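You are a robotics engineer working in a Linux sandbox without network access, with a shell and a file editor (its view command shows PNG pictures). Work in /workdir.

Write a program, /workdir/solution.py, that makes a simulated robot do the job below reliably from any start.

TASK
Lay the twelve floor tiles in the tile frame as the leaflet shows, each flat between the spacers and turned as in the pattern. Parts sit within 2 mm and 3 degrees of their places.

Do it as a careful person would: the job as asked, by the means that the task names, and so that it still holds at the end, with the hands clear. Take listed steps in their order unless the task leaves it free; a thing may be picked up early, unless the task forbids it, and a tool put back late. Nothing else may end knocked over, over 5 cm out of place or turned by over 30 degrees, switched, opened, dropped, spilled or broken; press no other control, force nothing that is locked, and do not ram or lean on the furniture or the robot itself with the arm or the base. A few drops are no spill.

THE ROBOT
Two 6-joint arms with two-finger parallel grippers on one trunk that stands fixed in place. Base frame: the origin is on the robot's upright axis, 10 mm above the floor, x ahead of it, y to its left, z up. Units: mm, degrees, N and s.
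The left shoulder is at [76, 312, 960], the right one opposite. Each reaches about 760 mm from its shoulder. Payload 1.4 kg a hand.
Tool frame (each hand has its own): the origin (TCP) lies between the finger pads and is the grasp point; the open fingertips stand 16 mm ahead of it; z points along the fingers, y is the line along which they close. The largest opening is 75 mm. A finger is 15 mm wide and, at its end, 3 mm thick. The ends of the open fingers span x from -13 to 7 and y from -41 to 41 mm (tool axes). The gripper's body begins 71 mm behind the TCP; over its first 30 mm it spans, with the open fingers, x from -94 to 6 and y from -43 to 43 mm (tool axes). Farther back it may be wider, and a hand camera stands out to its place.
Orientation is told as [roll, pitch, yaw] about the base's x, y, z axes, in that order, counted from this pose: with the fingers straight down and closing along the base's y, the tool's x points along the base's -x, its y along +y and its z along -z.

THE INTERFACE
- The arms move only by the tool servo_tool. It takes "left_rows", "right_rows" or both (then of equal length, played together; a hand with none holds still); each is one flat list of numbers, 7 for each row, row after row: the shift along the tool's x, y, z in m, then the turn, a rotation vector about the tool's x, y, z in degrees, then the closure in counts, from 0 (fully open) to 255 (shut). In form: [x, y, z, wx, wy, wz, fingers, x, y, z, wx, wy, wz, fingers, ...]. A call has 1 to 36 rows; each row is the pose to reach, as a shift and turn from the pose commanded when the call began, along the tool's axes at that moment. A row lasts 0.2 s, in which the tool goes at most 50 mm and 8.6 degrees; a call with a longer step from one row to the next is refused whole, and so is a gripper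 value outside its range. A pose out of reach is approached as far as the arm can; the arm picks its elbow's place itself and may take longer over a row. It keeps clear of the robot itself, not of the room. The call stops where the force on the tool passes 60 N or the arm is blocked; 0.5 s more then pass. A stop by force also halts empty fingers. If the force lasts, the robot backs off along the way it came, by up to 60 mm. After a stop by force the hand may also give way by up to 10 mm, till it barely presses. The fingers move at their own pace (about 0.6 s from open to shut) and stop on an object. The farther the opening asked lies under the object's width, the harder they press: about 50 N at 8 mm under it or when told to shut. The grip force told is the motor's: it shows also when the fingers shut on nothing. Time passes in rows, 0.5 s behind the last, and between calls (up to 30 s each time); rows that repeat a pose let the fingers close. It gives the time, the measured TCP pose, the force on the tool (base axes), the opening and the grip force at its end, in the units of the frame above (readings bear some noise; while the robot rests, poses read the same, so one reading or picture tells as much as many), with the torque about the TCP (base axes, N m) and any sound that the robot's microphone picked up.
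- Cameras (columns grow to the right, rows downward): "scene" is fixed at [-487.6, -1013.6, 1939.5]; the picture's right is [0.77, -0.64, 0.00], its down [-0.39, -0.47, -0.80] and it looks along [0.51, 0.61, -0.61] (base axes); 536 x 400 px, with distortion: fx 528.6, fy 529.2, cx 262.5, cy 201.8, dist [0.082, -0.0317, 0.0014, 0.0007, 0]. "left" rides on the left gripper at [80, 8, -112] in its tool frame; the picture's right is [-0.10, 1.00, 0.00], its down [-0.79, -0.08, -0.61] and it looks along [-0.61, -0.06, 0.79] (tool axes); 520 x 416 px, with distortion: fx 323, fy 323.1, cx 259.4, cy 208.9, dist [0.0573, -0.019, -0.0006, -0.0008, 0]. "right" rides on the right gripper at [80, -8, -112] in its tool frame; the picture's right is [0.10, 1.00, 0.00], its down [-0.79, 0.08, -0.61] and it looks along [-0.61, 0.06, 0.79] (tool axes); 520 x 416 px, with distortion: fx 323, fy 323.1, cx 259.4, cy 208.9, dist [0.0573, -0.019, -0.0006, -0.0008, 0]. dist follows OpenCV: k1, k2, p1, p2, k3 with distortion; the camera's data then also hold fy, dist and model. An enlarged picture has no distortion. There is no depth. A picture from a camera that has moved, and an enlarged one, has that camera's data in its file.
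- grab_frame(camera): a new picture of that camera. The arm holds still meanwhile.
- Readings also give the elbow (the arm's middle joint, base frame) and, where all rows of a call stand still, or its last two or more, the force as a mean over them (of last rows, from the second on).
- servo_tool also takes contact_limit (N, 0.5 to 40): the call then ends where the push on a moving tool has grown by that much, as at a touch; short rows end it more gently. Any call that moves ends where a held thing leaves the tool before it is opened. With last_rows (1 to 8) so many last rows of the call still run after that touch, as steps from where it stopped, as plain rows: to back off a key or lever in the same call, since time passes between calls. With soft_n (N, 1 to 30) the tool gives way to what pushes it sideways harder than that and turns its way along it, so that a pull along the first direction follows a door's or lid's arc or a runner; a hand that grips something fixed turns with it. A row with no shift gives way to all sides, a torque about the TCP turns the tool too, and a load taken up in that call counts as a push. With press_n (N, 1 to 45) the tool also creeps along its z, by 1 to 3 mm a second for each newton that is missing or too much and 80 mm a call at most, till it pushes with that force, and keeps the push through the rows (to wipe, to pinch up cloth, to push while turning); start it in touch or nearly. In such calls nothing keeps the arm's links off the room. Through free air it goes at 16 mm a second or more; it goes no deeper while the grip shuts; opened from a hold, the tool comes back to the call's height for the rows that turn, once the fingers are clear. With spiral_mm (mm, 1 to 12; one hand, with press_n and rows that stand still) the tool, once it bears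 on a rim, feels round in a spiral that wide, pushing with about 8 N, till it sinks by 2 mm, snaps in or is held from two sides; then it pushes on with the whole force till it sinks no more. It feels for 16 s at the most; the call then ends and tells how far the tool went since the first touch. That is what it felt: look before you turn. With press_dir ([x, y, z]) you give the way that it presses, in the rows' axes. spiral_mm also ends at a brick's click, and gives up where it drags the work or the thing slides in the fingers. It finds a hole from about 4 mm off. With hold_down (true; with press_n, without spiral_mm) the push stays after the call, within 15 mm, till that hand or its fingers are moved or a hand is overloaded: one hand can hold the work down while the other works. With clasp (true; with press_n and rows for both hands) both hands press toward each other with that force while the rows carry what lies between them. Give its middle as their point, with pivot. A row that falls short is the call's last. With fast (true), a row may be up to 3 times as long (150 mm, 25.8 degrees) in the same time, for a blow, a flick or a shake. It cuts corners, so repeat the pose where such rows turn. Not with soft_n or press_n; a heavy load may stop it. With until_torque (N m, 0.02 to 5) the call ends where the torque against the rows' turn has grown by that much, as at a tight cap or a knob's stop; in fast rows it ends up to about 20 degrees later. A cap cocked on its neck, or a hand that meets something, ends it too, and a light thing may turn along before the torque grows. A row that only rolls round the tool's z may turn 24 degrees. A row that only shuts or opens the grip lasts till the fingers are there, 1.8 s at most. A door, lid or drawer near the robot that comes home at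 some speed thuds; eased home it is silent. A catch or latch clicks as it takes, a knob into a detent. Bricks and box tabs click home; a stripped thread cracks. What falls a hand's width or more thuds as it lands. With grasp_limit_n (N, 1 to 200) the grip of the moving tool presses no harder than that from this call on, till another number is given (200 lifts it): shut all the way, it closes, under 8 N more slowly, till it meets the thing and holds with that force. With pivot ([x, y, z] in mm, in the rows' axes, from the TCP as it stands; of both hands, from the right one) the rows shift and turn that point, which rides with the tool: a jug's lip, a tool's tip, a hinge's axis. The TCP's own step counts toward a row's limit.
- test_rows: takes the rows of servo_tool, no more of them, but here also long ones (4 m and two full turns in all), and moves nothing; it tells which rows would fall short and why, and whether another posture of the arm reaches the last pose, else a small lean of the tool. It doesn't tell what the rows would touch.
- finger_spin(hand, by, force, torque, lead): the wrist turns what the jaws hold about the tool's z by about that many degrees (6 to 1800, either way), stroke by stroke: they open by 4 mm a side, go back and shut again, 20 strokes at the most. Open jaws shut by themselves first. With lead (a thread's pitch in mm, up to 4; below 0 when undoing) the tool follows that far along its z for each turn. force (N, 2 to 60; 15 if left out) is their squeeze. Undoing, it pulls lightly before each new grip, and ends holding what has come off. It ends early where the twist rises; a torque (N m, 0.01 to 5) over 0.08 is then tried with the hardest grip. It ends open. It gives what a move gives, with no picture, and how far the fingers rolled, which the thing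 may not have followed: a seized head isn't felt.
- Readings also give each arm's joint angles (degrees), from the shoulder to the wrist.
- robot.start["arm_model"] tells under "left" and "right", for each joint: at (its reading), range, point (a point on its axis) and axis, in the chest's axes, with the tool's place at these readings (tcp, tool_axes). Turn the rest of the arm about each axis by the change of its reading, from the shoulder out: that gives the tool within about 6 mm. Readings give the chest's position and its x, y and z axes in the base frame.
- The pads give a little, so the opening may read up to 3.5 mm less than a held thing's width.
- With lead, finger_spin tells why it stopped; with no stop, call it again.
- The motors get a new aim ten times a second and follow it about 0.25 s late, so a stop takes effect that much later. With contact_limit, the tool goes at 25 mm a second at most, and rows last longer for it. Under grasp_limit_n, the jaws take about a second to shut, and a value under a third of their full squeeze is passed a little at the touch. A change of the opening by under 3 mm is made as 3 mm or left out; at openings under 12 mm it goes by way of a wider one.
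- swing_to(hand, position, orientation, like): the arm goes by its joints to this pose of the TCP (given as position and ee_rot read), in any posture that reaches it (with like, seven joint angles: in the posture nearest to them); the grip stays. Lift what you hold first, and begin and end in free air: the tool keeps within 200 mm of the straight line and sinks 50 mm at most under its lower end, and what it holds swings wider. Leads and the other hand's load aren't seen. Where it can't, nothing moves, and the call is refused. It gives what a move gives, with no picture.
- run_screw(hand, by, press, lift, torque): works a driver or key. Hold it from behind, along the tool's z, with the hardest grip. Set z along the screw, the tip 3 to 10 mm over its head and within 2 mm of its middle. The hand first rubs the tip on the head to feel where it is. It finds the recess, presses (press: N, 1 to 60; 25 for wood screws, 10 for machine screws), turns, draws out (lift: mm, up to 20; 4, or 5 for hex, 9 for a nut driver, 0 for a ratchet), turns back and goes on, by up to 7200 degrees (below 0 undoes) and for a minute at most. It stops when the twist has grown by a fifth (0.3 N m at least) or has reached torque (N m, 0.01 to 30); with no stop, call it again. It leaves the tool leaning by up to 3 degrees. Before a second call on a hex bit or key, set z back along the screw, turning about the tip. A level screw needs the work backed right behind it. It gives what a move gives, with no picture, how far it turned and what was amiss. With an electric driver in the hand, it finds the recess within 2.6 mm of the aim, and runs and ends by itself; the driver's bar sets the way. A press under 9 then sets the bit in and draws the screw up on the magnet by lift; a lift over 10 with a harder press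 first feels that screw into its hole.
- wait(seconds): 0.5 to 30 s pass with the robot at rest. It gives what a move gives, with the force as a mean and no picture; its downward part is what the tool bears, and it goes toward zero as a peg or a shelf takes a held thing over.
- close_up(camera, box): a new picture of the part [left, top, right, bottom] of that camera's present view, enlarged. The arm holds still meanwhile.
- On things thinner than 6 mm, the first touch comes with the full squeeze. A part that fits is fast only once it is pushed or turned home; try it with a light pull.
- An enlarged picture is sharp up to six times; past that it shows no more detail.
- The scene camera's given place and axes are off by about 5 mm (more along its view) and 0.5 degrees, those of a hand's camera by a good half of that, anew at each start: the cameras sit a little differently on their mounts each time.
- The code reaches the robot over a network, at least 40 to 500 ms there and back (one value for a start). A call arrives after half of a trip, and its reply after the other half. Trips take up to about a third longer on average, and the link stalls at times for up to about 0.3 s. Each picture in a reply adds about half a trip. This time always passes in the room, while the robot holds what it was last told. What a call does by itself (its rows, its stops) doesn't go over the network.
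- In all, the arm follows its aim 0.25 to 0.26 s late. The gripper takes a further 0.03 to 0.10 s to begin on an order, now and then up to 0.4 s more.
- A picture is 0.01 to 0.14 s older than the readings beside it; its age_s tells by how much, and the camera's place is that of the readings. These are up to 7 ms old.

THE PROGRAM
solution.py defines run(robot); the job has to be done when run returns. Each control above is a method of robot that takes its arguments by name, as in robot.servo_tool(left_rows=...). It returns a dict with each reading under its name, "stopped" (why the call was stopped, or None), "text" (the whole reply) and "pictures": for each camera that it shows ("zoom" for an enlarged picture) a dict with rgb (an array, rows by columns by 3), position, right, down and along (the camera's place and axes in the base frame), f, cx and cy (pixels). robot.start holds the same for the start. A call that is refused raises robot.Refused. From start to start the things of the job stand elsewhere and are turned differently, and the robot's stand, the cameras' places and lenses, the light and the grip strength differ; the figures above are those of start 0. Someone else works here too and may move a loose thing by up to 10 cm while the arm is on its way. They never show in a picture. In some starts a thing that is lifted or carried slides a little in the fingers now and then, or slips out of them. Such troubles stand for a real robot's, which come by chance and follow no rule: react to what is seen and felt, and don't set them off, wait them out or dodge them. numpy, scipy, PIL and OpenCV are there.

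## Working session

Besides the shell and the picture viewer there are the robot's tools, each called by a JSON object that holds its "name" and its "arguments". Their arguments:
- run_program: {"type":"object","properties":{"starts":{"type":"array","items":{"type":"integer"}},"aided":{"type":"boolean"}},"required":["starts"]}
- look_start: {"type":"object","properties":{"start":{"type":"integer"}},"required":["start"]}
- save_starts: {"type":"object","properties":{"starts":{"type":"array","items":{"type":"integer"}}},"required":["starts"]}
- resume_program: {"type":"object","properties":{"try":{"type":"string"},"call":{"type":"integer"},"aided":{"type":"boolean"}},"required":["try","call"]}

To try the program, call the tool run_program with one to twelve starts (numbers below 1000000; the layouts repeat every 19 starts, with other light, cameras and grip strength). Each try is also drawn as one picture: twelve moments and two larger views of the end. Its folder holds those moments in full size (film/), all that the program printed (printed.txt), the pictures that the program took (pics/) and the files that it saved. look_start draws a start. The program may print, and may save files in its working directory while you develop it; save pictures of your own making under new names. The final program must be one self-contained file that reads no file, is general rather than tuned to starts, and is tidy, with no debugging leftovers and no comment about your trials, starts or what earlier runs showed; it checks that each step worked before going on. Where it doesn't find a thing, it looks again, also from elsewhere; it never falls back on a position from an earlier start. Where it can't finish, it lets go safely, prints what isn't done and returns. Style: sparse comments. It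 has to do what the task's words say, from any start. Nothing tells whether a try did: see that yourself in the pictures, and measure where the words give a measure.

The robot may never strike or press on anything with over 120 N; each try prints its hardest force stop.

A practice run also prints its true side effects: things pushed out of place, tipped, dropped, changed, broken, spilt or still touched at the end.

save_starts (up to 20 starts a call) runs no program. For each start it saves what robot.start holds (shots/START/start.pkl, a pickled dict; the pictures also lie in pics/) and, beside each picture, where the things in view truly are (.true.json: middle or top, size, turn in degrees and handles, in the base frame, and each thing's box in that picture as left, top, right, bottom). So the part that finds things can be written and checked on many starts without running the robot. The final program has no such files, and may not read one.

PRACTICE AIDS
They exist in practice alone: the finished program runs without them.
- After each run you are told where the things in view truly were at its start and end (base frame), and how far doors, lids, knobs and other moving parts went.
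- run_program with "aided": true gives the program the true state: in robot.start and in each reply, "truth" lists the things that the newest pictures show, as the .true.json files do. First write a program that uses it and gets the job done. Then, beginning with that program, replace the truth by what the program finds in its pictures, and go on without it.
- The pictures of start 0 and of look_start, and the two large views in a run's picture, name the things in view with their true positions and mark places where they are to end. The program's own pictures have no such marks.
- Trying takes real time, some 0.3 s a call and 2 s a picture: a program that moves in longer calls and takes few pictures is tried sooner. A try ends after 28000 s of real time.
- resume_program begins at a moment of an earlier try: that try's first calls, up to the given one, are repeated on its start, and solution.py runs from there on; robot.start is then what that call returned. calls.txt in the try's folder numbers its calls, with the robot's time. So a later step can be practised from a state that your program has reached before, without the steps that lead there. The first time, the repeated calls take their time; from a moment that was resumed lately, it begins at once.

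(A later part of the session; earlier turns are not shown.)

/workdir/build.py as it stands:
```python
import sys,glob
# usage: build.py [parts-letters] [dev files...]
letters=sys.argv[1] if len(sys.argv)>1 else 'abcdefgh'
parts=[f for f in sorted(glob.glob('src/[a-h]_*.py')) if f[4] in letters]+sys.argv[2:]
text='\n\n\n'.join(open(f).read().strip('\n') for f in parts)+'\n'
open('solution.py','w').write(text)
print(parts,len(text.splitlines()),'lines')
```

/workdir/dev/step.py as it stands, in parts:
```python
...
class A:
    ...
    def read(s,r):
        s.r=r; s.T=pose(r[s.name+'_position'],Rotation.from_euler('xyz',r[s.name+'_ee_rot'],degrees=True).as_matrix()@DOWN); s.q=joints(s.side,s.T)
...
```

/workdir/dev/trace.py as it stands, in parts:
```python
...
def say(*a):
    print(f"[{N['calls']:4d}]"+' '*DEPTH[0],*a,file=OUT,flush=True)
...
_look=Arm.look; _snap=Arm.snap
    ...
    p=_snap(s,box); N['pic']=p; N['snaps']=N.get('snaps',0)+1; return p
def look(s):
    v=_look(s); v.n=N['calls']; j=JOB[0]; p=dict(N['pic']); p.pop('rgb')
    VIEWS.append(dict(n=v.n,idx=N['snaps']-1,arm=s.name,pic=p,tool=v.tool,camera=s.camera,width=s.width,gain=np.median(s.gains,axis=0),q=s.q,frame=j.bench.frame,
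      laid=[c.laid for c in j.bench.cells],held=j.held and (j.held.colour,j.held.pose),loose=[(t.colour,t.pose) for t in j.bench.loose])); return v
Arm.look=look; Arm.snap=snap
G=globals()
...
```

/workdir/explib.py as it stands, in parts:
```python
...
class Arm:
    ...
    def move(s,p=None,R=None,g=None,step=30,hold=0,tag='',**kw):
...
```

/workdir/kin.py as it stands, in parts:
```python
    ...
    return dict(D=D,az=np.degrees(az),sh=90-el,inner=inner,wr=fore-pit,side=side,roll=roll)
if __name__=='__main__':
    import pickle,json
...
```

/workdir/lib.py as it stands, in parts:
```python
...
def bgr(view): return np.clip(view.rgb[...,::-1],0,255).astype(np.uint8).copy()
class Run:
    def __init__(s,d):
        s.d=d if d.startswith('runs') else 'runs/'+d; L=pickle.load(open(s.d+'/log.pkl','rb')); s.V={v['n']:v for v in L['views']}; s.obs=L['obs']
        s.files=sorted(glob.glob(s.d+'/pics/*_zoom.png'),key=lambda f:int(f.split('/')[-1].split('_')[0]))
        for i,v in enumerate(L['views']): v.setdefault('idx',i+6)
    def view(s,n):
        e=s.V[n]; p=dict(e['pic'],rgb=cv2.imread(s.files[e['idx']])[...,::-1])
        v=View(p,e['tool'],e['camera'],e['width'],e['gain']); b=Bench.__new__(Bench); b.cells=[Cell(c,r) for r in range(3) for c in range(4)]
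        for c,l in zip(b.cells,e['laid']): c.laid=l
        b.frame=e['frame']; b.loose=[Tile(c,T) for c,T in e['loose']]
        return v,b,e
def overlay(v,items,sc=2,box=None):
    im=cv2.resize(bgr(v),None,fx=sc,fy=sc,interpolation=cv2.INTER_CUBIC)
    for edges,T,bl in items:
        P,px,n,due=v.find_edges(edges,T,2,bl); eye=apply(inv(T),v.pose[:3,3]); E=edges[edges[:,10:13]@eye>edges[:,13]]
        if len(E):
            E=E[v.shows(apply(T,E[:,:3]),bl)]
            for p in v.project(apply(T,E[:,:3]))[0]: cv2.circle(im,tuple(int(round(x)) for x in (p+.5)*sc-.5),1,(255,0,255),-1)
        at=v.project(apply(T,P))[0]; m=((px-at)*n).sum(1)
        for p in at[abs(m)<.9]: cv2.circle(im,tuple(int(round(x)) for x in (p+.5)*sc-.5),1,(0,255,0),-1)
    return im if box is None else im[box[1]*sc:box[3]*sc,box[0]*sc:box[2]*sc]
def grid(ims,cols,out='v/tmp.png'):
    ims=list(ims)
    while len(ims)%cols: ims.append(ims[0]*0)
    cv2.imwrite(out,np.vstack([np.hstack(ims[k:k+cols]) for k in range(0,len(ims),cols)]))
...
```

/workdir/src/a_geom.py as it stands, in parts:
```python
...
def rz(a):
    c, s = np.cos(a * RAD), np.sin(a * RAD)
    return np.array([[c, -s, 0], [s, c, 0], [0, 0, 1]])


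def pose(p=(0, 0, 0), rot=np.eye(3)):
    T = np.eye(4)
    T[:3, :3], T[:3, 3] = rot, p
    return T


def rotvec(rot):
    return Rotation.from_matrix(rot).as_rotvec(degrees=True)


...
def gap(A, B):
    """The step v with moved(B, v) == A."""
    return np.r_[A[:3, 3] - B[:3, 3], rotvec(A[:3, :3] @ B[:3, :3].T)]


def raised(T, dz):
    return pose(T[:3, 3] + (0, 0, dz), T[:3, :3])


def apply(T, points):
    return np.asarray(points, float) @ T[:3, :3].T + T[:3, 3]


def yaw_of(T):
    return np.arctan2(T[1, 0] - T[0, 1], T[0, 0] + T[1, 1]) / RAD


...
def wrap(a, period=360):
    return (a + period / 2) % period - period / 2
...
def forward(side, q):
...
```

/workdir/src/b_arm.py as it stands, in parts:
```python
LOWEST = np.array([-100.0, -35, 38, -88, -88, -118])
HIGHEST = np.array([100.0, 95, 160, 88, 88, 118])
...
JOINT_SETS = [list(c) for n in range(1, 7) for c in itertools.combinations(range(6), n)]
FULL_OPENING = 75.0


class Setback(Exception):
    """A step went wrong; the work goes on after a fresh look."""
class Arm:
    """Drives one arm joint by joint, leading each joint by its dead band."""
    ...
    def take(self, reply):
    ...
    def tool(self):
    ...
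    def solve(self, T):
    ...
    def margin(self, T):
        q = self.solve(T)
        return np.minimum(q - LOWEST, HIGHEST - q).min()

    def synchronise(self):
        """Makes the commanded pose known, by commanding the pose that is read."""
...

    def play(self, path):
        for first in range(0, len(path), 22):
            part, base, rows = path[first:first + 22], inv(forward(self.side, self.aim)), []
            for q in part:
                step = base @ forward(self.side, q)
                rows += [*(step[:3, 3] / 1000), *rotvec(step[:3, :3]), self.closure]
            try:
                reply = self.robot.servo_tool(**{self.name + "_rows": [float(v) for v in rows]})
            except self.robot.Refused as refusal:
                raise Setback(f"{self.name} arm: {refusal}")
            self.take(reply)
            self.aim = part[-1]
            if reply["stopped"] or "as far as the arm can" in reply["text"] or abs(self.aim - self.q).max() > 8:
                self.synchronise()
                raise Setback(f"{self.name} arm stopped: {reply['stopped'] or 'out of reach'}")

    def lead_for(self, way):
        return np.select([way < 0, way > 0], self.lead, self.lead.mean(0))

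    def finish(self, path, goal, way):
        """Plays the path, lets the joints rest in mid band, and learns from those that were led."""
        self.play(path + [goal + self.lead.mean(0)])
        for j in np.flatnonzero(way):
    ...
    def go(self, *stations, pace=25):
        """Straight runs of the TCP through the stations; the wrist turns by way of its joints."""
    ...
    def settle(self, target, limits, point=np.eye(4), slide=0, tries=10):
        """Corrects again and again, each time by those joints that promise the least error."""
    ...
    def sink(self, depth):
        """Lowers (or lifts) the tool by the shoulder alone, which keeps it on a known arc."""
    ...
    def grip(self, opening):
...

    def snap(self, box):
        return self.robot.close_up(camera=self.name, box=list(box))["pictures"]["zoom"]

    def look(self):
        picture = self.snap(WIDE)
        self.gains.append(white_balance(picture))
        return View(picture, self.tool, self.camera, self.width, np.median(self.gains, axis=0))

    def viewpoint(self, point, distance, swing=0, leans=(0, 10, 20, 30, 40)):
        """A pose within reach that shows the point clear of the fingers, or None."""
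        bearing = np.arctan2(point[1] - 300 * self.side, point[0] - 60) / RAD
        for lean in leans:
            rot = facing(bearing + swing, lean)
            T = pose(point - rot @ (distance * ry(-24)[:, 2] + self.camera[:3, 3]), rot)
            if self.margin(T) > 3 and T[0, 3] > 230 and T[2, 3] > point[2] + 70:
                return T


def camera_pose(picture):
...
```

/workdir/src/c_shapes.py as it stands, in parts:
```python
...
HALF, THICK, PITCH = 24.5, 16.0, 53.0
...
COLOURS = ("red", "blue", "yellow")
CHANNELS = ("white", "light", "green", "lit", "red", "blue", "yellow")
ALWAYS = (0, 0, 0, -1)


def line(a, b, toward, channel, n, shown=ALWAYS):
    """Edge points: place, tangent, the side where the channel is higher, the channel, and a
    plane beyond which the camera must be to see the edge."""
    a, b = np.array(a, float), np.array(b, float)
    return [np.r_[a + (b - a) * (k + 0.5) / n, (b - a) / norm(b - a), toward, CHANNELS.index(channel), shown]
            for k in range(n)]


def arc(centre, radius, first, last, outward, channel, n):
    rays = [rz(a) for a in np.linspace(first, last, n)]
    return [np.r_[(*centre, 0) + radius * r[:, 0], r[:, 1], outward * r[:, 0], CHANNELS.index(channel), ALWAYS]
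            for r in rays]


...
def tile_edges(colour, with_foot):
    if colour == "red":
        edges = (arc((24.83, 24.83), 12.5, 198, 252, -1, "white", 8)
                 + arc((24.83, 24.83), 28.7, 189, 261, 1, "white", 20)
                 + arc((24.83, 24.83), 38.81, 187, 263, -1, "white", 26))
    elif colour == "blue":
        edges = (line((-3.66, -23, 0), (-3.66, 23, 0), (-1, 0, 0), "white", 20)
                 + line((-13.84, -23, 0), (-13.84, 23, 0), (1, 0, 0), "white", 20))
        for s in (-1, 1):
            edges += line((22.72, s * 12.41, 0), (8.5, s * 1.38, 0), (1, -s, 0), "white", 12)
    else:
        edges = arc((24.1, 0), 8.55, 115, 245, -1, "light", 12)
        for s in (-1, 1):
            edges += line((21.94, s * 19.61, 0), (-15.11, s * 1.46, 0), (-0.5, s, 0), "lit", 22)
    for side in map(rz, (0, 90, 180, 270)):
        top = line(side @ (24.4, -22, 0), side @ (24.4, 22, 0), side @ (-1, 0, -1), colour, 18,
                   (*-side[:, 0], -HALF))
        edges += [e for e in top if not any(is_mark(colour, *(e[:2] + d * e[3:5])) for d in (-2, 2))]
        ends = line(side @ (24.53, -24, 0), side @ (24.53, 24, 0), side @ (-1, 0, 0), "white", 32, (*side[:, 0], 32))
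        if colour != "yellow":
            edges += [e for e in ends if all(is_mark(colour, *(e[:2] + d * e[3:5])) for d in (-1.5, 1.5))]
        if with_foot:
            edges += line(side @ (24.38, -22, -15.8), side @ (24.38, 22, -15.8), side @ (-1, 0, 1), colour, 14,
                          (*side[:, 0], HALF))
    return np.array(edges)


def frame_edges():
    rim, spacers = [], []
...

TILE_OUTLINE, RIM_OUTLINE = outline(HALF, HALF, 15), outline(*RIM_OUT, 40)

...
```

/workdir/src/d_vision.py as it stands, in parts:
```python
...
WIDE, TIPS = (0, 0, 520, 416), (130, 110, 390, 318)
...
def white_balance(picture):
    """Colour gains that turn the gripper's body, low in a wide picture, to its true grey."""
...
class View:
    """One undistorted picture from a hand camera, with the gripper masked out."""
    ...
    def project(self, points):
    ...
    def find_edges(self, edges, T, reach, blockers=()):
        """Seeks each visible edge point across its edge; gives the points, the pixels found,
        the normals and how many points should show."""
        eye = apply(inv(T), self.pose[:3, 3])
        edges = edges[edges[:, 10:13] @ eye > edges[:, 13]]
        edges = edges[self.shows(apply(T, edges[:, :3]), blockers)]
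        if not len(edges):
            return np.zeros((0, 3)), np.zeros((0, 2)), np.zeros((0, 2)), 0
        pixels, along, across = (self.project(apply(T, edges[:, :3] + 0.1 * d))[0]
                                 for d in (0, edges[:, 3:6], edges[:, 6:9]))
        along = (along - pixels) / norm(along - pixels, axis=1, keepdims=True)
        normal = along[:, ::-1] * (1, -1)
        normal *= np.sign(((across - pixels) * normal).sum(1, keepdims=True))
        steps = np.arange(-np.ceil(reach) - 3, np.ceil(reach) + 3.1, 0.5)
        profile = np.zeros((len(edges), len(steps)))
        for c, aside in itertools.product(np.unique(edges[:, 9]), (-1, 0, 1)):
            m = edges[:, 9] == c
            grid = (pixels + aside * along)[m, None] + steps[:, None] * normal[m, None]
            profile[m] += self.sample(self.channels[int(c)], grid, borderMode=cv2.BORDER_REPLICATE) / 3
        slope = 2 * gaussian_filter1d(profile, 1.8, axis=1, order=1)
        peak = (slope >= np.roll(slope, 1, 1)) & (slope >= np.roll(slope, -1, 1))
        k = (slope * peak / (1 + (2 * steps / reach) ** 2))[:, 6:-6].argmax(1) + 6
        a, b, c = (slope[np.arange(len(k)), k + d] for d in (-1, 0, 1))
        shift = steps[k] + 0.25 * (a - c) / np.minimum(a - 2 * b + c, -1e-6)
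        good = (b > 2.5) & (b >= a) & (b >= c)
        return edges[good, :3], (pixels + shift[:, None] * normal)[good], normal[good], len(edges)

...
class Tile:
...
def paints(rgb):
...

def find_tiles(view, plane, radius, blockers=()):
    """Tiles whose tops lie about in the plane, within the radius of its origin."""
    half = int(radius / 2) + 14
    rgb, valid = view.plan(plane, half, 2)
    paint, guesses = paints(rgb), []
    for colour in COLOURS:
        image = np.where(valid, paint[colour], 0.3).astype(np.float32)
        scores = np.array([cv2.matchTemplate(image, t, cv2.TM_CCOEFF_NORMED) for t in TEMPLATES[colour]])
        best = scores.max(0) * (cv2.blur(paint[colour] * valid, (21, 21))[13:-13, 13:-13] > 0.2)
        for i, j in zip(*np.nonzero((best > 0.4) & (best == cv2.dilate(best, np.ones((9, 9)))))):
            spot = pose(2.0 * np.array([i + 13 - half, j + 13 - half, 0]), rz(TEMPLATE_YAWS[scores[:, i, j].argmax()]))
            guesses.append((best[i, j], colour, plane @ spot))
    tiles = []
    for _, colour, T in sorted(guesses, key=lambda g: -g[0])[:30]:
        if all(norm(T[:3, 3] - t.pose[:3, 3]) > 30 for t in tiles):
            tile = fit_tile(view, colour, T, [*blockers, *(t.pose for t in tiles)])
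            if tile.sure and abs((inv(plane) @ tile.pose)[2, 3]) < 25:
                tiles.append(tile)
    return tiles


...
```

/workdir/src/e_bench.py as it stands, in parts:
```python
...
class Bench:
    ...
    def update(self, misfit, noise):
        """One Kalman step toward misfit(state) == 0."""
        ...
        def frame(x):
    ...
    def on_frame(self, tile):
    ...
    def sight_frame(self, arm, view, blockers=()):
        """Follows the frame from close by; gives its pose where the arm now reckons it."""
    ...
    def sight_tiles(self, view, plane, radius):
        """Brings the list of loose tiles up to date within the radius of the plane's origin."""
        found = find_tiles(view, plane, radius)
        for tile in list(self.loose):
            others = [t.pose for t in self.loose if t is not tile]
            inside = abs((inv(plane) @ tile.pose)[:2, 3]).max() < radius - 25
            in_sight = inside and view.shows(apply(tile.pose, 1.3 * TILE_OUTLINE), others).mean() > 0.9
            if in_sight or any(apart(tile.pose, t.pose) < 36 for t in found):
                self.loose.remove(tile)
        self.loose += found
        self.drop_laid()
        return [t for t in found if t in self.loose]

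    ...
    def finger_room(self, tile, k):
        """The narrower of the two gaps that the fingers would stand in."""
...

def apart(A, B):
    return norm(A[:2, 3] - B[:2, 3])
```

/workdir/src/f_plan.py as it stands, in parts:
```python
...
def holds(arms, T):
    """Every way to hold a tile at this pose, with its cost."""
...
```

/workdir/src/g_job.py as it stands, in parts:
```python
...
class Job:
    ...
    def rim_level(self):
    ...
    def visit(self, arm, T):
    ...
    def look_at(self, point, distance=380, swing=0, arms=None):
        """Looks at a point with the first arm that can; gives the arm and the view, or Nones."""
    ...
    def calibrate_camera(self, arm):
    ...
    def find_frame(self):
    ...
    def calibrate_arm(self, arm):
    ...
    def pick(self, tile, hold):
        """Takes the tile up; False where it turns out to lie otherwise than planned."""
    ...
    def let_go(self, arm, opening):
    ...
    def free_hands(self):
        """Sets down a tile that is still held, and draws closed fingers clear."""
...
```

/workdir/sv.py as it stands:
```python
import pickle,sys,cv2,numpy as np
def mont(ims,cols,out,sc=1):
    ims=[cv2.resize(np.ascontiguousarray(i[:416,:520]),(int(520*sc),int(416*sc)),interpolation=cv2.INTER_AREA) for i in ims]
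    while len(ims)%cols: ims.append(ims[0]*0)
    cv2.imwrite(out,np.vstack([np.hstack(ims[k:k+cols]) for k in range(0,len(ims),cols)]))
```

```bash
cd /workdir && python3 - <<'E'
s=open('src/b_arm.py').read()
s=s.replace("FULL_OPENING = 75.0\n","""FULL_OPENING = 75.0
HAND_CORNERS = [(100, 0, -112)] + [(x, y, -85) for x in (-94, 6) for y in (-60, 60)]
BODY_FRONT, BODY_TOP = 180, 930
""")
s=s.replace('''        q = self.solve(T)
        return np.minimum(q - LOWEST, HIGHEST - q).min()
''','''        """Degrees to the nearest joint limit; 4 mm of room to the robot's body count as one."""
        q, (x, _, z) = self.solve(T), apply(T, HAND_CORNERS).T
        return min(*(q - LOWEST), *(HIGHEST - q), *np.maximum(x - BODY_FRONT, z - BODY_TOP) / 4)
''')
a=s.index("    def play(");b=s.index("    def lead_for")
s=s[:a]+'''    def play(self, path):
        """Commands a path of joint angles, with rows put in where a step is too long."""
        path = list(path)
        while path:
            base, rows = inv(forward(self.side, self.aim)), []
            while path and len(rows) < 7 * 22:
                step = gap(forward(self.side, path[0]), forward(self.side, self.aim))
                parts = np.ceil(max(norm(step[:3]) / 42, norm(step[3:]) / 7.8))
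                self.aim = path.pop(0) if parts <= 1 else self.aim + (path[0] - self.aim) / parts
                row = base @ forward(self.side, self.aim)
                rows += [*(row[:3, 3] / 1000), *rotvec(row[:3, :3]), self.closure]
            try:
                self.take(self.robot.servo_tool(**{self.name + "_rows": [float(v) for v in rows]}))
                trouble = self.reply["stopped"] or abs(self.aim - self.q).max() > 8 and "the pose was not reached"
            except self.robot.Refused as refusal:
                trouble = refusal
            if trouble or "as far as the arm can" in self.reply["text"]:
                self.synchronise()
            if trouble:
                raise Setback(f"{self.name} arm: {trouble}")

'''+s[b:]
a=s.index("    def snap(");b=s.index("    def viewpoint")
s=s[:a]+'''    def snap(self, box):
        return self.robot.close_up(camera=self.name, box=[float(v) for v in box])["pictures"]["zoom"]

    def look(self):
        picture = self.snap(WIDE)
        self.gains.append(white_balance(picture))
        return View(picture, self.tool, self.camera, self.width, np.median(self.gains, axis=0))

    def enlarge(self, view, T):
        """A closer view of the tile at T in the present wide view."""
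        pixels = view.project(apply(T, TILE_CORNERS))[0]
        size = np.array(WIDE[2:])
        half = size * min(((np.ptp(pixels, axis=0) + 24) / size).max() * 0.58, 0.5)
        middle = np.clip((pixels.min(0) + pixels.max(0)) / 2, half, size - half)
        picture = self.snap(np.clip(np.r_[middle - half, middle + half], 0, np.r_[size, size]))
        return View(picture, view.tool, self.camera, self.width, np.median(self.gains, axis=0))

'''+s[b:]
s=s.replace(" and T[0, 3] > 230 and"," and T[0, 3] > 200 and")
open('src/b_arm.py','w').write(s)

s=open('src/c_shapes.py').read()
s=s.replace("ALWAYS = (0, 0, 0, -1)","ALWAYS = (0, 0, 0, -1)")
s=s.replace('''def line(a, b, toward, channel, n, shown=ALWAYS):
    """Edge points: place, tangent, the side where the channel is higher, the channel, and a
    plane beyond which the camera must be to see the edge."""''','''def line(a, b, toward, channel, n, shown=ALWAYS, also=ALWAYS):
    """Edge points: place, tangent, the side where the channel is higher, the channel, and two
    planes beyond which the camera must be to see the edge."""''')
s=s.replace("CHANNELS.index(channel), shown]","CHANNELS.index(channel), shown, also]")
s=s.replace("CHANNELS.index(channel), ALWAYS]","CHANNELS.index(channel), 2 * ALWAYS]")
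s=s.replace('''                          (*side[:, 0], HALF))
''','''                          (*side[:, 0], HALF))
            for s in (-1, 1):
                edges += line(side @ (24.4, s * 24.4, -1.5), side @ (24.4, s * 24.4, -14), side @ (0, -s, 0), colour, 6,
                              (*side[:, 0], 2 * HALF), (*-s * side[:, 1], -HALF))
''')
s=s.replace("TILE_OUTLINE, RIM_OUTLINE =","TILE_CORNERS = list(itertools.product((-HALF, HALF), (-HALF, HALF), (-THICK, 0)))\nTILE_OUTLINE, RIM_OUTLINE =")
open('src/c_shapes.py','w').write(s)

s=open('src/d_vision.py').read()
s=s.replace("edges = edges[edges[:, 10:13] @ eye > edges[:, 13]]","edges = edges[(edges[:, 10:].reshape(-1, 2, 4) @ (*eye, -1) > 0).all(1)]")
s=s.replace("def find_tiles(view, plane, radius, blockers=()):","def find_tiles(view, plane, radius, known=()):")
s=s.replace("paint, guesses = paints(rgb), []","paint, guesses = paints(rgb), [(0.6, t.colour, t.pose) for t in known if apart(t.pose, plane) < radius]")
s=s.replace("[*blockers, *(t.pose for t in tiles)])","[t.pose for t in tiles])")
open('src/d_vision.py','w').write(s)
s=open('src/e_bench.py').read()
s=s.replace("found = find_tiles(view, plane, radius)","found = find_tiles(view, plane, radius, self.loose)")
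s=s.replace('''

def apart(A, B):
    return norm(A[:2, 3] - B[:2, 3])
''','')
open('src/e_bench.py','w').write(s)
s=open('src/a_geom.py').read()
s=s.replace('''def raised(''','''def apart(A, B):
    return norm(A[:2, 3] - B[:2, 3])


def raised(''')
open('src/a_geom.py','w').write(s)

s=open('lib.py').read()
s=s.replace("E=edges[edges[:,10:13]@eye>edges[:,13]]","E=edges[(edges[:,10:].reshape(-1,2,4)@(*eye,-1)>0).all(1)]")
s=s.replace("""        s.files=sorted(glob.glob(s.d+'/pics/*_zoom.png')""","""        import os,shutil
        k='keep/'+s.d[5:]
        if not os.path.exists(k): os.makedirs('keep',exist_ok=True); shutil.move(s.d+'/pics',k)
        s.files=sorted(glob.glob(k+'/*_zoom.png')""")
open('lib.py','w').write(s)

s=open('dev/trace.py').read()
s=s.replace('''def look(s):
    v=_look(s); v.n''','''_enlarge=Arm.enlarge
def enlarge(s,w,T):
    v=record(s,_enlarge(s,w,T)); VIEWS[-1].update(wide=w.n,at=T); return v
def look(s): return record(s,_look(s))
def record(s,v):
    v.n''').replace("Arm.look=look;","Arm.look=look; Arm.enlarge=enlarge;").replace("VIEWS.append(dict(n=v.n,","VIEWS.append(dict(n=v.n,tag=N.get('tag'),")
open('dev/trace.py','w').write(s)
E
cat > dev/collect.py <<'E'
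def both(arm,T,tag):
    N['tag']=tag; v=arm.look(); arm.enlarge(v,T); N['tag']=None; return v
_rr=Job.reach_round
def rr(s,arm,tile,hand,room):
    both(arm,tile.pose,('over',tile.colour)); _rr(s,arm,tile,hand,room); both(arm,tile.pose,('round',tile.colour))
Job.reach_round=rr
def work(s):
    b=s.bench; rng=np.random.default_rng(int(s.arms[0].q[0]*1000)%9973)
    for arm in s.arms: s.calibrate_camera(arm)
    s.find_frame()
    for arm in s.arms[::-1]: s.calibrate_arm(arm)
    N['tag']=('survey',)
    for place in TILE_SEARCH[:8]:
        point=(*place,s.rim_level()+7); arm,view=s.look_at(point,340)
        if arm: b.sight_tiles(view,pose(point),230)
    N['tag']=None
    sign=1 if b.frame[0,1]>0 else -1
    spots={c:b.frame@pose((x,y*sign,15)) for c,(x,y) in zip(rng.permutation(COLOURS),((-53,-26.5),(0,26.5),(53,-26.5)))}
    leans=list(rng.permutation([0,22,33]))
    for rnd in range(2):
        for i,c in enumerate(COLOURS):
          for attempt in range(2):
            try:
                s.free_hands()
                want=[leans[i],{0:38,22:8,33:16}[leans[i]]][rnd]; opts=[]
                there=[(T,holds(s.arms,T)) for T in (spots[c]@pose(rot=rz(y)) for y in range(0,360,30))]
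                for t in b.loose:
                    if t.colour!=c or (rnd and not b.on_frame(t)): continue
                    for h,cost in holds(s.arms,t.pose).items():
                        if b.finger_room(t,h[1])<9: continue
                        opts+=[(abs(h[2]-want)+2*rng.random()+.3*abs(wrap(yaw_of(T)-yaw_of(b.frame),90))/10,t,h,T) for T,hs in there if h in hs]
                if not opts: break
                _,t,h,T=min(opts,key=lambda o:o[0]); arm=h[0]
                if not s.pick(t,h): continue
                tag=(c,h[1],h[2])
                both(arm,arm.tool@s.held.pose,('lifted',*tag))
                s.visit(arm,raised(T,29)@inv(s.held.pose))
                v=both(arm,arm.tool@s.held.pose,('high',*tag)); rel_=inv(b.frame)@T
                with contextlib.suppress(FrameLost): T=b.sight_frame(arm,v,[v.tool@s.held.pose])@rel_
                A=raised(T,6)@inv(s.held.pose); arm.go(A,pace=6); arm.settle(A,HOVER_LIMITS*.7)
                both(arm,arm.tool@s.held.pose,('low',*tag))
                arm.sink(9); arm.sink(4); arm.sink(3)
                both(arm,arm.tool@s.held.pose,('touch',*tag))
                P=arm.tool@s.held.pose; arm.grip(56)
                both(arm,P,('open',*tag))
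                b.loose.append(Tile(c,P)); s.let_go(arm,56)
                for sw in (0,40):
                    V=arm.viewpoint(P[:3,3],235,sw)
                    if V is not None: s.visit(arm,V); both(arm,P,('inspect',*tag))
                break
            except Setback as e: say('!!',e)
Job.work=work
E
python3 build.py abcdefg dev/trace.py dev/collect.py && python3 -c "import solution" && rm -f trace.txt; df -h . | tail -1
```

```text
['src/a_geom.py', 'src/b_arm.py', 'src/c_shapes.py', 'src/d_vision.py', 'src/e_bench.py', 'src/f_plan.py', 'src/g_job.py', 'dev/trace.py', 'dev/collect.py'] 1370 lines
/dev/vda        252G  1.7G   80G   2% /
```

{"name": "run_program", "arguments": {"starts": [0,3,6,11,4,13,17]}}

```text
start 0: the program ran to its end; ended at 527 s after 328 calls; force stops 0; side effects: none; picture: runs/016_start0/film.png
truly, at the start (base frame, mm): tile frame middle [469.0, 175.0, 741.0], turned -96.0 degrees; red corner tile middle [530.0, -110.0, 750.0], turned -1.0 degrees; blue border tile middle [430.0, 487.0, 750.0], turned -89.0 degrees; blue border tile middle [531.0, -191.0, 750.0], turned -177.0 degrees; red corner tile middle [428.0, 569.0, 750.0], turned 0.0 degrees; blue border tile middle [432.0, 405.0, 750.0], turned -88.0 degrees; yellow centre tile middle [532.0, -273.0, 750.0], turned -1.0 degrees; yellow centre tile middle [512.0, 489.0, 750.0], turned 1.0 degrees; blue border tile middle [448.0, -110.0, 750.0], turned 93.0 degrees; red corner tile middle [464.0, -277.0, 750.0], turned 168.0 degrees; blue border tile middle [510.0, 571.0, 750.0], turned -178.0 degrees; blue border tile middle [449.0, -192.0, 750.0], turned -1.0 degrees; red corner tile middle [514.0, 407.0, 750.0], turned 1.0 degrees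; first tile board middle [471.0, 488.0, 736.0], turned -89.0 degrees; second tile board middle [490.0, -192.0, 736.0], turned -89.0 degrees
truly, at the end (base frame, mm): tile frame middle [469.0, 175.0, 741.0], turned -96.0 degrees; red corner tile middle [530.0, -110.0, 750.0], turned -1.0 degrees; blue border tile middle [430.0, 487.0, 750.0], turned -89.0 degrees; blue border tile middle [531.0, -191.0, 750.0], turned -177.0 degrees; red corner tile middle [433.0, 126.0, 758.0], turned 85.0 degrees; blue border tile middle [432.0, 405.0, 750.0], turned -88.0 degrees; yellow centre tile middle [492.0, 174.0, 758.0], turned 86.0 degrees; blue border tile middle [448.0, -110.0, 750.0], turned 93.0 degrees; red corner tile middle [464.0, -277.0, 750.0], turned 168.0 degrees; blue border tile middle [443.0, 230.0, 758.0], turned -95.0 degrees; blue border tile middle [449.0, -192.0, 750.0], turned -1.0 degrees; red corner tile middle [514.0, 407.0, 750.0], turned 1.0 degrees; tile leaflet middle [780.0, 243.0, 863.0], turned -96.0 degrees; first tile board middle [471.0, 488.0, 736.0], turned -89.0 degrees; second tile board middle [490.0, -192.0, 736.0], turned -89.0 degrees

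start 3: the program ran to its end; ended at 631 s after 358 calls; force stops 0; side effects: none; picture: runs/016_start3/film.png
truly, at the start (base frame, mm): tile frame middle [530.0, 36.0, 758.0], turned -77.0 degrees; red corner tile middle [534.0, -228.0, 768.0], turned -6.0 degrees; blue border tile middle [464.0, 356.0, 768.0], turned -90.0 degrees; blue border tile middle [527.0, -310.0, 768.0], turned 178.0 degrees; red corner tile middle [463.0, 438.0, 768.0], turned -1.0 degrees; blue border tile middle [465.0, 274.0, 768.0], turned -89.0 degrees; yellow centre tile middle [521.0, -392.0, 768.0], turned -6.0 degrees; yellow centre tile middle [546.0, 357.0, 768.0], turned 0.0 degrees; blue border tile middle [452.0, -222.0, 768.0], turned 88.0 degrees; red corner tile middle [439.0, -385.0, 768.0], turned -95.0 degrees; blue border tile middle [545.0, 439.0, 768.0], turned -179.0 degrees; blue border tile middle [446.0, -303.0, 768.0], turned -6.0 degrees; red corner tile middle [547.0, 275.0, 768.0], turned 0.0 degrees; first tile board middle [505.0, 357.0, 754.0], turned -90.0 degrees; second tile board middle [486.0, -307.0, 754.0], turned -94.0 degrees; green plug middle [508.0, 725.0, 766.0], turned 41.0 degrees
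truly, at the end (base frame, mm): tile frame middle [530.0, 36.0, 758.0], turned -77.0 degrees; red corner tile middle [515.0, -22.0, 776.0], turned 133.0 degrees; blue border tile middle [464.0, 356.0, 768.0], turned -90.0 degrees; blue border tile middle [527.0, -310.0, 768.0], turned 178.0 degrees; red corner tile middle [463.0, 438.0, 768.0], turned -1.0 degrees; blue border tile middle [465.0, 274.0, 768.0], turned -89.0 degrees; yellow centre tile middle [521.0, -392.0, 768.0], turned -6.0 degrees; yellow centre tile middle [490.0, 84.0, 776.0], turned -167.0 degrees; blue border tile middle [452.0, -222.0, 768.0], turned 88.0 degrees; red corner tile middle [439.0, -385.0, 768.0], turned -95.0 degrees; blue border tile middle [555.0, 44.0, 776.0], turned -167.0 degrees; blue border tile middle [446.0, -303.0, 768.0], turned -6.0 degrees; red corner tile middle [547.0, 275.0, 768.0], turned 0.0 degrees; first tile board middle [505.0, 357.0, 754.0], turned -90.0 degrees; second tile board middle [486.0, -307.0, 754.0], turned -94.0 degrees; tile leaflet middle [817.0, 51.0, 880.0], turned -95.0 degrees

start 6: the program ran to its end; ended at 844 s after 417 calls; force stops 0; side effects: none; picture: runs/016_start6/film.png
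truly, at the start (base frame, mm): tile frame middle [559.0, 44.0, 751.0], turned 91.0 degrees; red corner tile middle [579.0, -300.0, 760.0], turned 156.0 degrees; blue border tile middle [534.0, 342.0, 760.0], turned 161.0 degrees; blue border tile middle [545.0, -378.0, 760.0], turned 167.0 degrees; red corner tile middle [521.0, 425.0, 760.0], turned 25.0 degrees; blue border tile middle [511.0, 243.0, 760.0], turned -94.0 degrees; yellow centre tile middle [523.0, -457.0, 760.0], turned -17.0 degrees; yellow centre tile middle [600.0, 318.0, 760.0], turned -5.0 degrees; blue border tile middle [488.0, -277.0, 760.0], turned 77.0 degrees; red corner tile middle [444.0, -435.0, 760.0], turned -106.0 degrees; blue border tile middle [607.0, 399.0, 760.0], turned 176.0 degrees; blue border tile middle [466.0, -356.0, 760.0], turned -17.0 degrees; red corner tile middle [593.0, 236.0, 760.0], turned -5.0 degrees; second tile board middle [505.0, -367.0, 746.0], turned -105.0 degrees; first tile board middle [559.0, 321.0, 746.0], turned -95.0 degrees
truly, at the end (base frame, mm): tile frame middle [559.0, 44.0, 751.0], turned 91.0 degrees; red corner tile middle [579.0, -300.0, 760.0], turned 156.0 degrees; blue border tile middle [534.0, 342.0, 760.0], turned 161.0 degrees; blue border tile middle [545.0, -378.0, 760.0], turned 167.0 degrees; red corner tile middle [583.0, 42.0, 768.0], turned 1.0 degrees; blue border tile middle [511.0, 243.0, 760.0], turned -94.0 degrees; yellow centre tile middle [523.0, -457.0, 760.0], turned -17.0 degrees; yellow centre tile middle [532.0, 95.0, 768.0], turned -179.0 degrees; blue border tile middle [488.0, -277.0, 760.0], turned 77.0 degrees; red corner tile middle [444.0, -435.0, 760.0], turned -106.0 degrees; blue border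 tile middle [607.0, 399.0, 760.0], turned 176.0 degrees; blue border tile middle [533.0, -15.0, 768.0], turned -90.0 degrees; red corner tile middle [593.0, 236.0, 760.0], turned -5.0 degrees; first tile board middle [559.0, 321.0, 746.0], turned -95.0 degrees; tile leaflet middle [835.0, -27.0, 873.0], turned -100.0 degrees; second tile board middle [505.0, -367.0, 746.0], turned -105.0 degrees

start 11: the program ran to its end; ended at 557 s after 330 calls; force stops 0; side effects: none; picture: runs/016_start11/film.png
truly, at the start (base frame, mm): tile frame middle [461.0, 85.0, 748.0], turned -90.0 degrees; red corner tile middle [469.0, -186.0, 758.0], turned -3.0 degrees; blue border tile middle [449.0, 396.0, 758.0], turned -98.0 degrees; blue border tile middle [468.0, -268.0, 758.0], turned -179.0 degrees; red corner tile middle [460.0, 478.0, 758.0], turned -9.0 degrees; blue border tile middle [438.0, 315.0, 758.0], turned -97.0 degrees; yellow centre tile middle [470.0, -368.0, 758.0], turned 159.0 degrees; yellow centre tile middle [530.0, 385.0, 758.0], turned -8.0 degrees; blue border tile middle [393.0, -168.0, 758.0], turned 43.0 degrees; red corner tile middle [385.0, -349.0, 758.0], turned -92.0 degrees; blue border tile middle [541.0, 467.0, 758.0], turned 173.0 degrees; blue border tile middle [386.0, -267.0, 758.0], turned -3.0 degrees; red corner tile middle [519.0, 304.0, 758.0], turned -8.0 degrees; second tile board middle [427.0, -268.0, 744.0], turned -91.0 degrees; first tile board middle [489.0, 391.0, 744.0], turned -98.0 degrees; tile leaflet middle [719.0, -99.0, 870.0], turned -97.0 degrees
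truly, at the end (base frame, mm): tile frame middle [461.0, 85.0, 748.0], turned -90.0 degrees; red corner tile middle [469.0, -186.0, 758.0], turned -3.0 degrees; blue border tile middle [449.0, 396.0, 758.0], turned -98.0 degrees; blue border tile middle [468.0, -268.0, 758.0], turned -179.0 degrees; red corner tile middle [460.0, 478.0, 758.0], turned -9.0 degrees; blue border tile middle [488.0, 85.0, 766.0], turned 90.0 degrees; yellow centre tile middle [470.0, -368.0, 758.0], turned 159.0 degrees; yellow centre tile middle [433.0, 139.0, 766.0], turned 0.0 degrees; blue border tile middle [393.0, -168.0, 758.0], turned 43.0 degrees; red corner tile middle [385.0, -349.0, 758.0], turned -92.0 degrees; blue border tile middle [541.0, 467.0, 758.0], turned 173.0 degrees; blue border tile middle [386.0, -267.0, 758.0], turned -3.0 degrees; red corner tile middle [432.0, 33.0, 766.0], turned 0.0 degrees; first tile board middle [489.0, 391.0, 744.0], turned -98.0 degrees; second tile board middle [427.0, -268.0, 744.0], turned -91.0 degrees; tile leaflet middle [719.0, -99.0, 870.0], turned -97.0 degrees

start 4: the program ran to its end; ended at 657 s after 368 calls; force stops 0; side effects: none; picture: runs/016_start4/film.png
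truly, at the start (base frame, mm): tile frame middle [463.0, 204.0, 751.0], turned 171.0 degrees; red corner tile middle [501.0, -78.0, 761.0], turned -3.0 degrees; blue border tile middle [379.0, 523.0, 761.0], turned -90.0 degrees; blue border tile middle [490.0, -157.0, 761.0], turned -64.0 degrees; red corner tile middle [379.0, 605.0, 761.0], turned -1.0 degrees; blue border tile middle [374.0, 406.0, 761.0], turned -94.0 degrees; yellow centre tile middle [499.0, -242.0, 761.0], turned -3.0 degrees; yellow centre tile middle [456.0, 532.0, 761.0], turned -67.0 degrees; blue border tile middle [419.0, -77.0, 761.0], turned 91.0 degrees; red corner tile middle [412.0, -264.0, 761.0], turned 85.0 degrees; blue border tile middle [461.0, 604.0, 761.0], turned -179.0 degrees; blue border tile middle [418.0, -159.0, 761.0], turned -3.0 degrees; red corner tile middle [478.0, 429.0, 761.0], turned 149.0 degrees; first tile board middle [420.0, 523.0, 747.0], turned -90.0 degrees; second tile board middle [459.0, -160.0, 747.0], turned -91.0 degrees
truly, at the end (base frame, mm): tile frame middle [463.0, 204.0, 751.0], turned 171.0 degrees; red corner tile middle [501.0, -78.0, 761.0], turned -3.0 degrees; blue border tile middle [379.0, 523.0, 761.0], turned -90.0 degrees; blue border tile middle [490.0, -157.0, 761.0], turned -64.0 degrees; red corner tile middle [512.0, 167.0, 769.0], turned -99.0 degrees; blue border tile middle [405.0, 183.0, 769.0], turned -9.0 degrees; yellow centre tile middle [499.0, -242.0, 761.0], turned -3.0 degrees; yellow centre tile middle [467.0, 227.0, 769.0], turned 82.0 degrees; blue border tile middle [419.0, -77.0, 761.0], turned 91.0 degrees; red corner tile middle [412.0, -264.0, 761.0], turned 85.0 degrees; blue border tile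 middle [461.0, 604.0, 761.0], turned -179.0 degrees; blue border tile middle [418.0, -159.0, 761.0], turned -3.0 degrees; red corner tile middle [478.0, 429.0, 761.0], turned 149.0 degrees; tile leaflet middle [745.0, 128.0, 873.0], turned -83.0 degrees; first tile board middle [420.0, 523.0, 747.0], turned -90.0 degrees; second tile board middle [459.0, -160.0, 747.0], turned -91.0 degrees

start 13: the program ran to its end; ended at 562 s after 347 calls; force stops 0; side effects: none; picture: runs/016_start13/film.png
truly, at the start (base frame, mm): tile frame middle [463.0, 155.0, 749.0], turned 91.0 degrees; red corner tile middle [574.0, -38.0, 759.0], turned -63.0 degrees; blue border tile middle [387.0, 496.0, 759.0], turned -87.0 degrees; blue border tile middle [575.0, -118.0, 759.0], turned -170.0 degrees; red corner tile middle [383.0, 578.0, 759.0], turned 2.0 degrees; blue border tile middle [391.0, 414.0, 759.0], turned -86.0 degrees; yellow centre tile middle [586.0, -199.0, 759.0], turned 6.0 degrees; yellow centre tile middle [458.0, 507.0, 759.0], turned 17.0 degrees; blue border tile middle [482.0, -48.0, 759.0], turned 100.0 degrees; red corner tile middle [505.0, -211.0, 759.0], turned -83.0 degrees; blue border tile middle [465.0, 582.0, 759.0], turned -176.0 degrees; blue border tile middle [503.0, -138.0, 759.0], turned -73.0 degrees; red corner tile middle [473.0, 418.0, 759.0], turned 3.0 degrees; first tile board middle [428.0, 498.0, 745.0], turned -87.0 degrees; green plug middle [358.0, 888.0, 757.0], turned -175.0 degrees
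truly, at the end (base frame, mm): tile frame middle [463.0, 155.0, 749.0], turned 91.0 degrees; red corner tile middle [574.0, -38.0, 759.0], turned -63.0 degrees; blue border tile middle [439.0, 100.0, 767.0], turned -89.0 degrees; blue border tile middle [575.0, -118.0, 759.0], turned -170.0 degrees; red corner tile middle [433.0, 205.0, 767.0], turned 0.0 degrees; blue border tile middle [391.0, 414.0, 759.0], turned -86.0 degrees; yellow centre tile middle [586.0, -199.0, 759.0], turned 6.0 degrees; yellow centre tile middle [490.0, 153.0, 767.0], turned 2.0 degrees; blue border tile middle [482.0, -48.0, 759.0], turned 100.0 degrees; red corner tile middle [505.0, -211.0, 759.0], turned -83.0 degrees; blue border tile middle [465.0, 582.0, 759.0], turned -176.0 degrees; blue border tile middle [503.0, -138.0, 759.0], turned -73.0 degrees; red corner tile middle [473.0, 418.0, 759.0], turned 3.0 degrees; second tile board middle [534.0, -124.0, 745.0], turned -82.0 degrees; tile leaflet middle [777.0, 196.0, 872.0], turned -87.0 degrees; first tile board middle [428.0, 498.0, 745.0], turned -87.0 degrees

start 17: the program ran to its end; ended at 730 s after 361 calls; force stops 0; side effects: none; picture: runs/016_start17/film.png
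truly, at the start (base frame, mm): tile frame middle [460.0, -7.0, 752.0], turned -92.0 degrees; red corner tile middle [464.0, -252.0, 762.0], turned -9.0 degrees; blue border tile middle [450.0, 333.0, 762.0], turned -96.0 degrees; blue border tile middle [440.0, -319.0, 762.0], turned -96.0 degrees; red corner tile middle [459.0, 415.0, 762.0], turned -7.0 degrees; blue border tile middle [429.0, 260.0, 762.0], turned -5.0 degrees; yellow centre tile middle [445.0, -415.0, 762.0], turned -9.0 degrees; yellow centre tile middle [537.0, 311.0, 762.0], turned -164.0 degrees; blue border tile middle [382.0, -243.0, 762.0], turned 85.0 degrees; red corner tile middle [364.0, -406.0, 762.0], turned -98.0 degrees; blue border tile middle [540.0, 407.0, 762.0], turned 175.0 degrees; blue border tile middle [373.0, -324.0, 762.0], turned -9.0 degrees; red corner tile middle [523.0, 243.0, 762.0], turned -6.0 degrees; first tile board middle [491.0, 329.0, 748.0], turned -96.0 degrees; second tile board middle [414.0, -329.0, 748.0], turned -97.0 degrees; green plug middle [511.0, 715.0, 760.0], turned -168.0 degrees
truly, at the end (base frame, mm): tile frame middle [460.0, -7.0, 752.0], turned -92.0 degrees; red corner tile middle [464.0, -252.0, 762.0], turned -9.0 degrees; blue border tile middle [450.0, 333.0, 762.0], turned -96.0 degrees; blue border tile middle [429.0, -59.0, 770.0], turned -92.0 degrees; red corner tile middle [459.0, 415.0, 762.0], turned -7.0 degrees; blue border tile middle [429.0, 260.0, 762.0], turned -5.0 degrees; yellow centre tile middle [486.0, -6.0, 770.0], turned -92.0 degrees; yellow centre tile middle [537.0, 311.0, 762.0], turned -164.0 degrees; blue border tile middle [382.0, -243.0, 762.0], turned 85.0 degrees; red corner tile middle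 [435.0, 52.0, 770.0], turned -92.0 degrees; blue border tile middle [540.0, 407.0, 762.0], turned 175.0 degrees; blue border tile middle [373.0, -324.0, 762.0], turned -9.0 degrees; red corner tile middle [523.0, 243.0, 762.0], turned -6.0 degrees; second tile board middle [414.0, -329.0, 748.0], turned -97.0 degrees; tile leaflet middle [768.0, -84.0, 874.0], turned -94.0 degrees; first tile board middle [491.0, 329.0, 748.0], turned -96.0 degrees
```

```bash
cd /workdir && grep -c '!!' runs/016_start*/trace.txt; grep -h '!!' runs/016_start*/trace.txt | cut -c8-90 | sort | uniq -c; cat > d1.py <<'E'
from lib import *
def pairs(tags,runs=None):
    for d in runs or sorted(glob.glob('runs/016_start*')):
        R=Run(d)
        for n,e in R.V.items():
            if 'wide' in e and e['tag'] and e['tag'][0] in tags:
                w,b,_=R.view(e['wide']); z,_,_=R.view(n); yield d.split('start')[1],e,w,z,b
if __name__=='__main__':
    ims=[]
    for s,e,w,z,b in pairs(['touch']):
        im=cv2.resize(bgr(z),(260,208),interpolation=cv2.INTER_AREA); cv2.putText(im,f"{s} {e['n']} {e['tag'][2:]}",(3,14),0,.5,(0,255,0)); ims.append(im)
    grid(ims,7)
E
python3 d1.py
```

```text
runs/016_start0/trace.txt:0
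runs/016_start11/trace.txt:0
runs/016_start13/trace.txt:0
runs/016_start17/trace.txt:0
runs/016_start3/trace.txt:0
runs/016_start4/trace.txt:0
runs/016_start6/trace.txt:0
```

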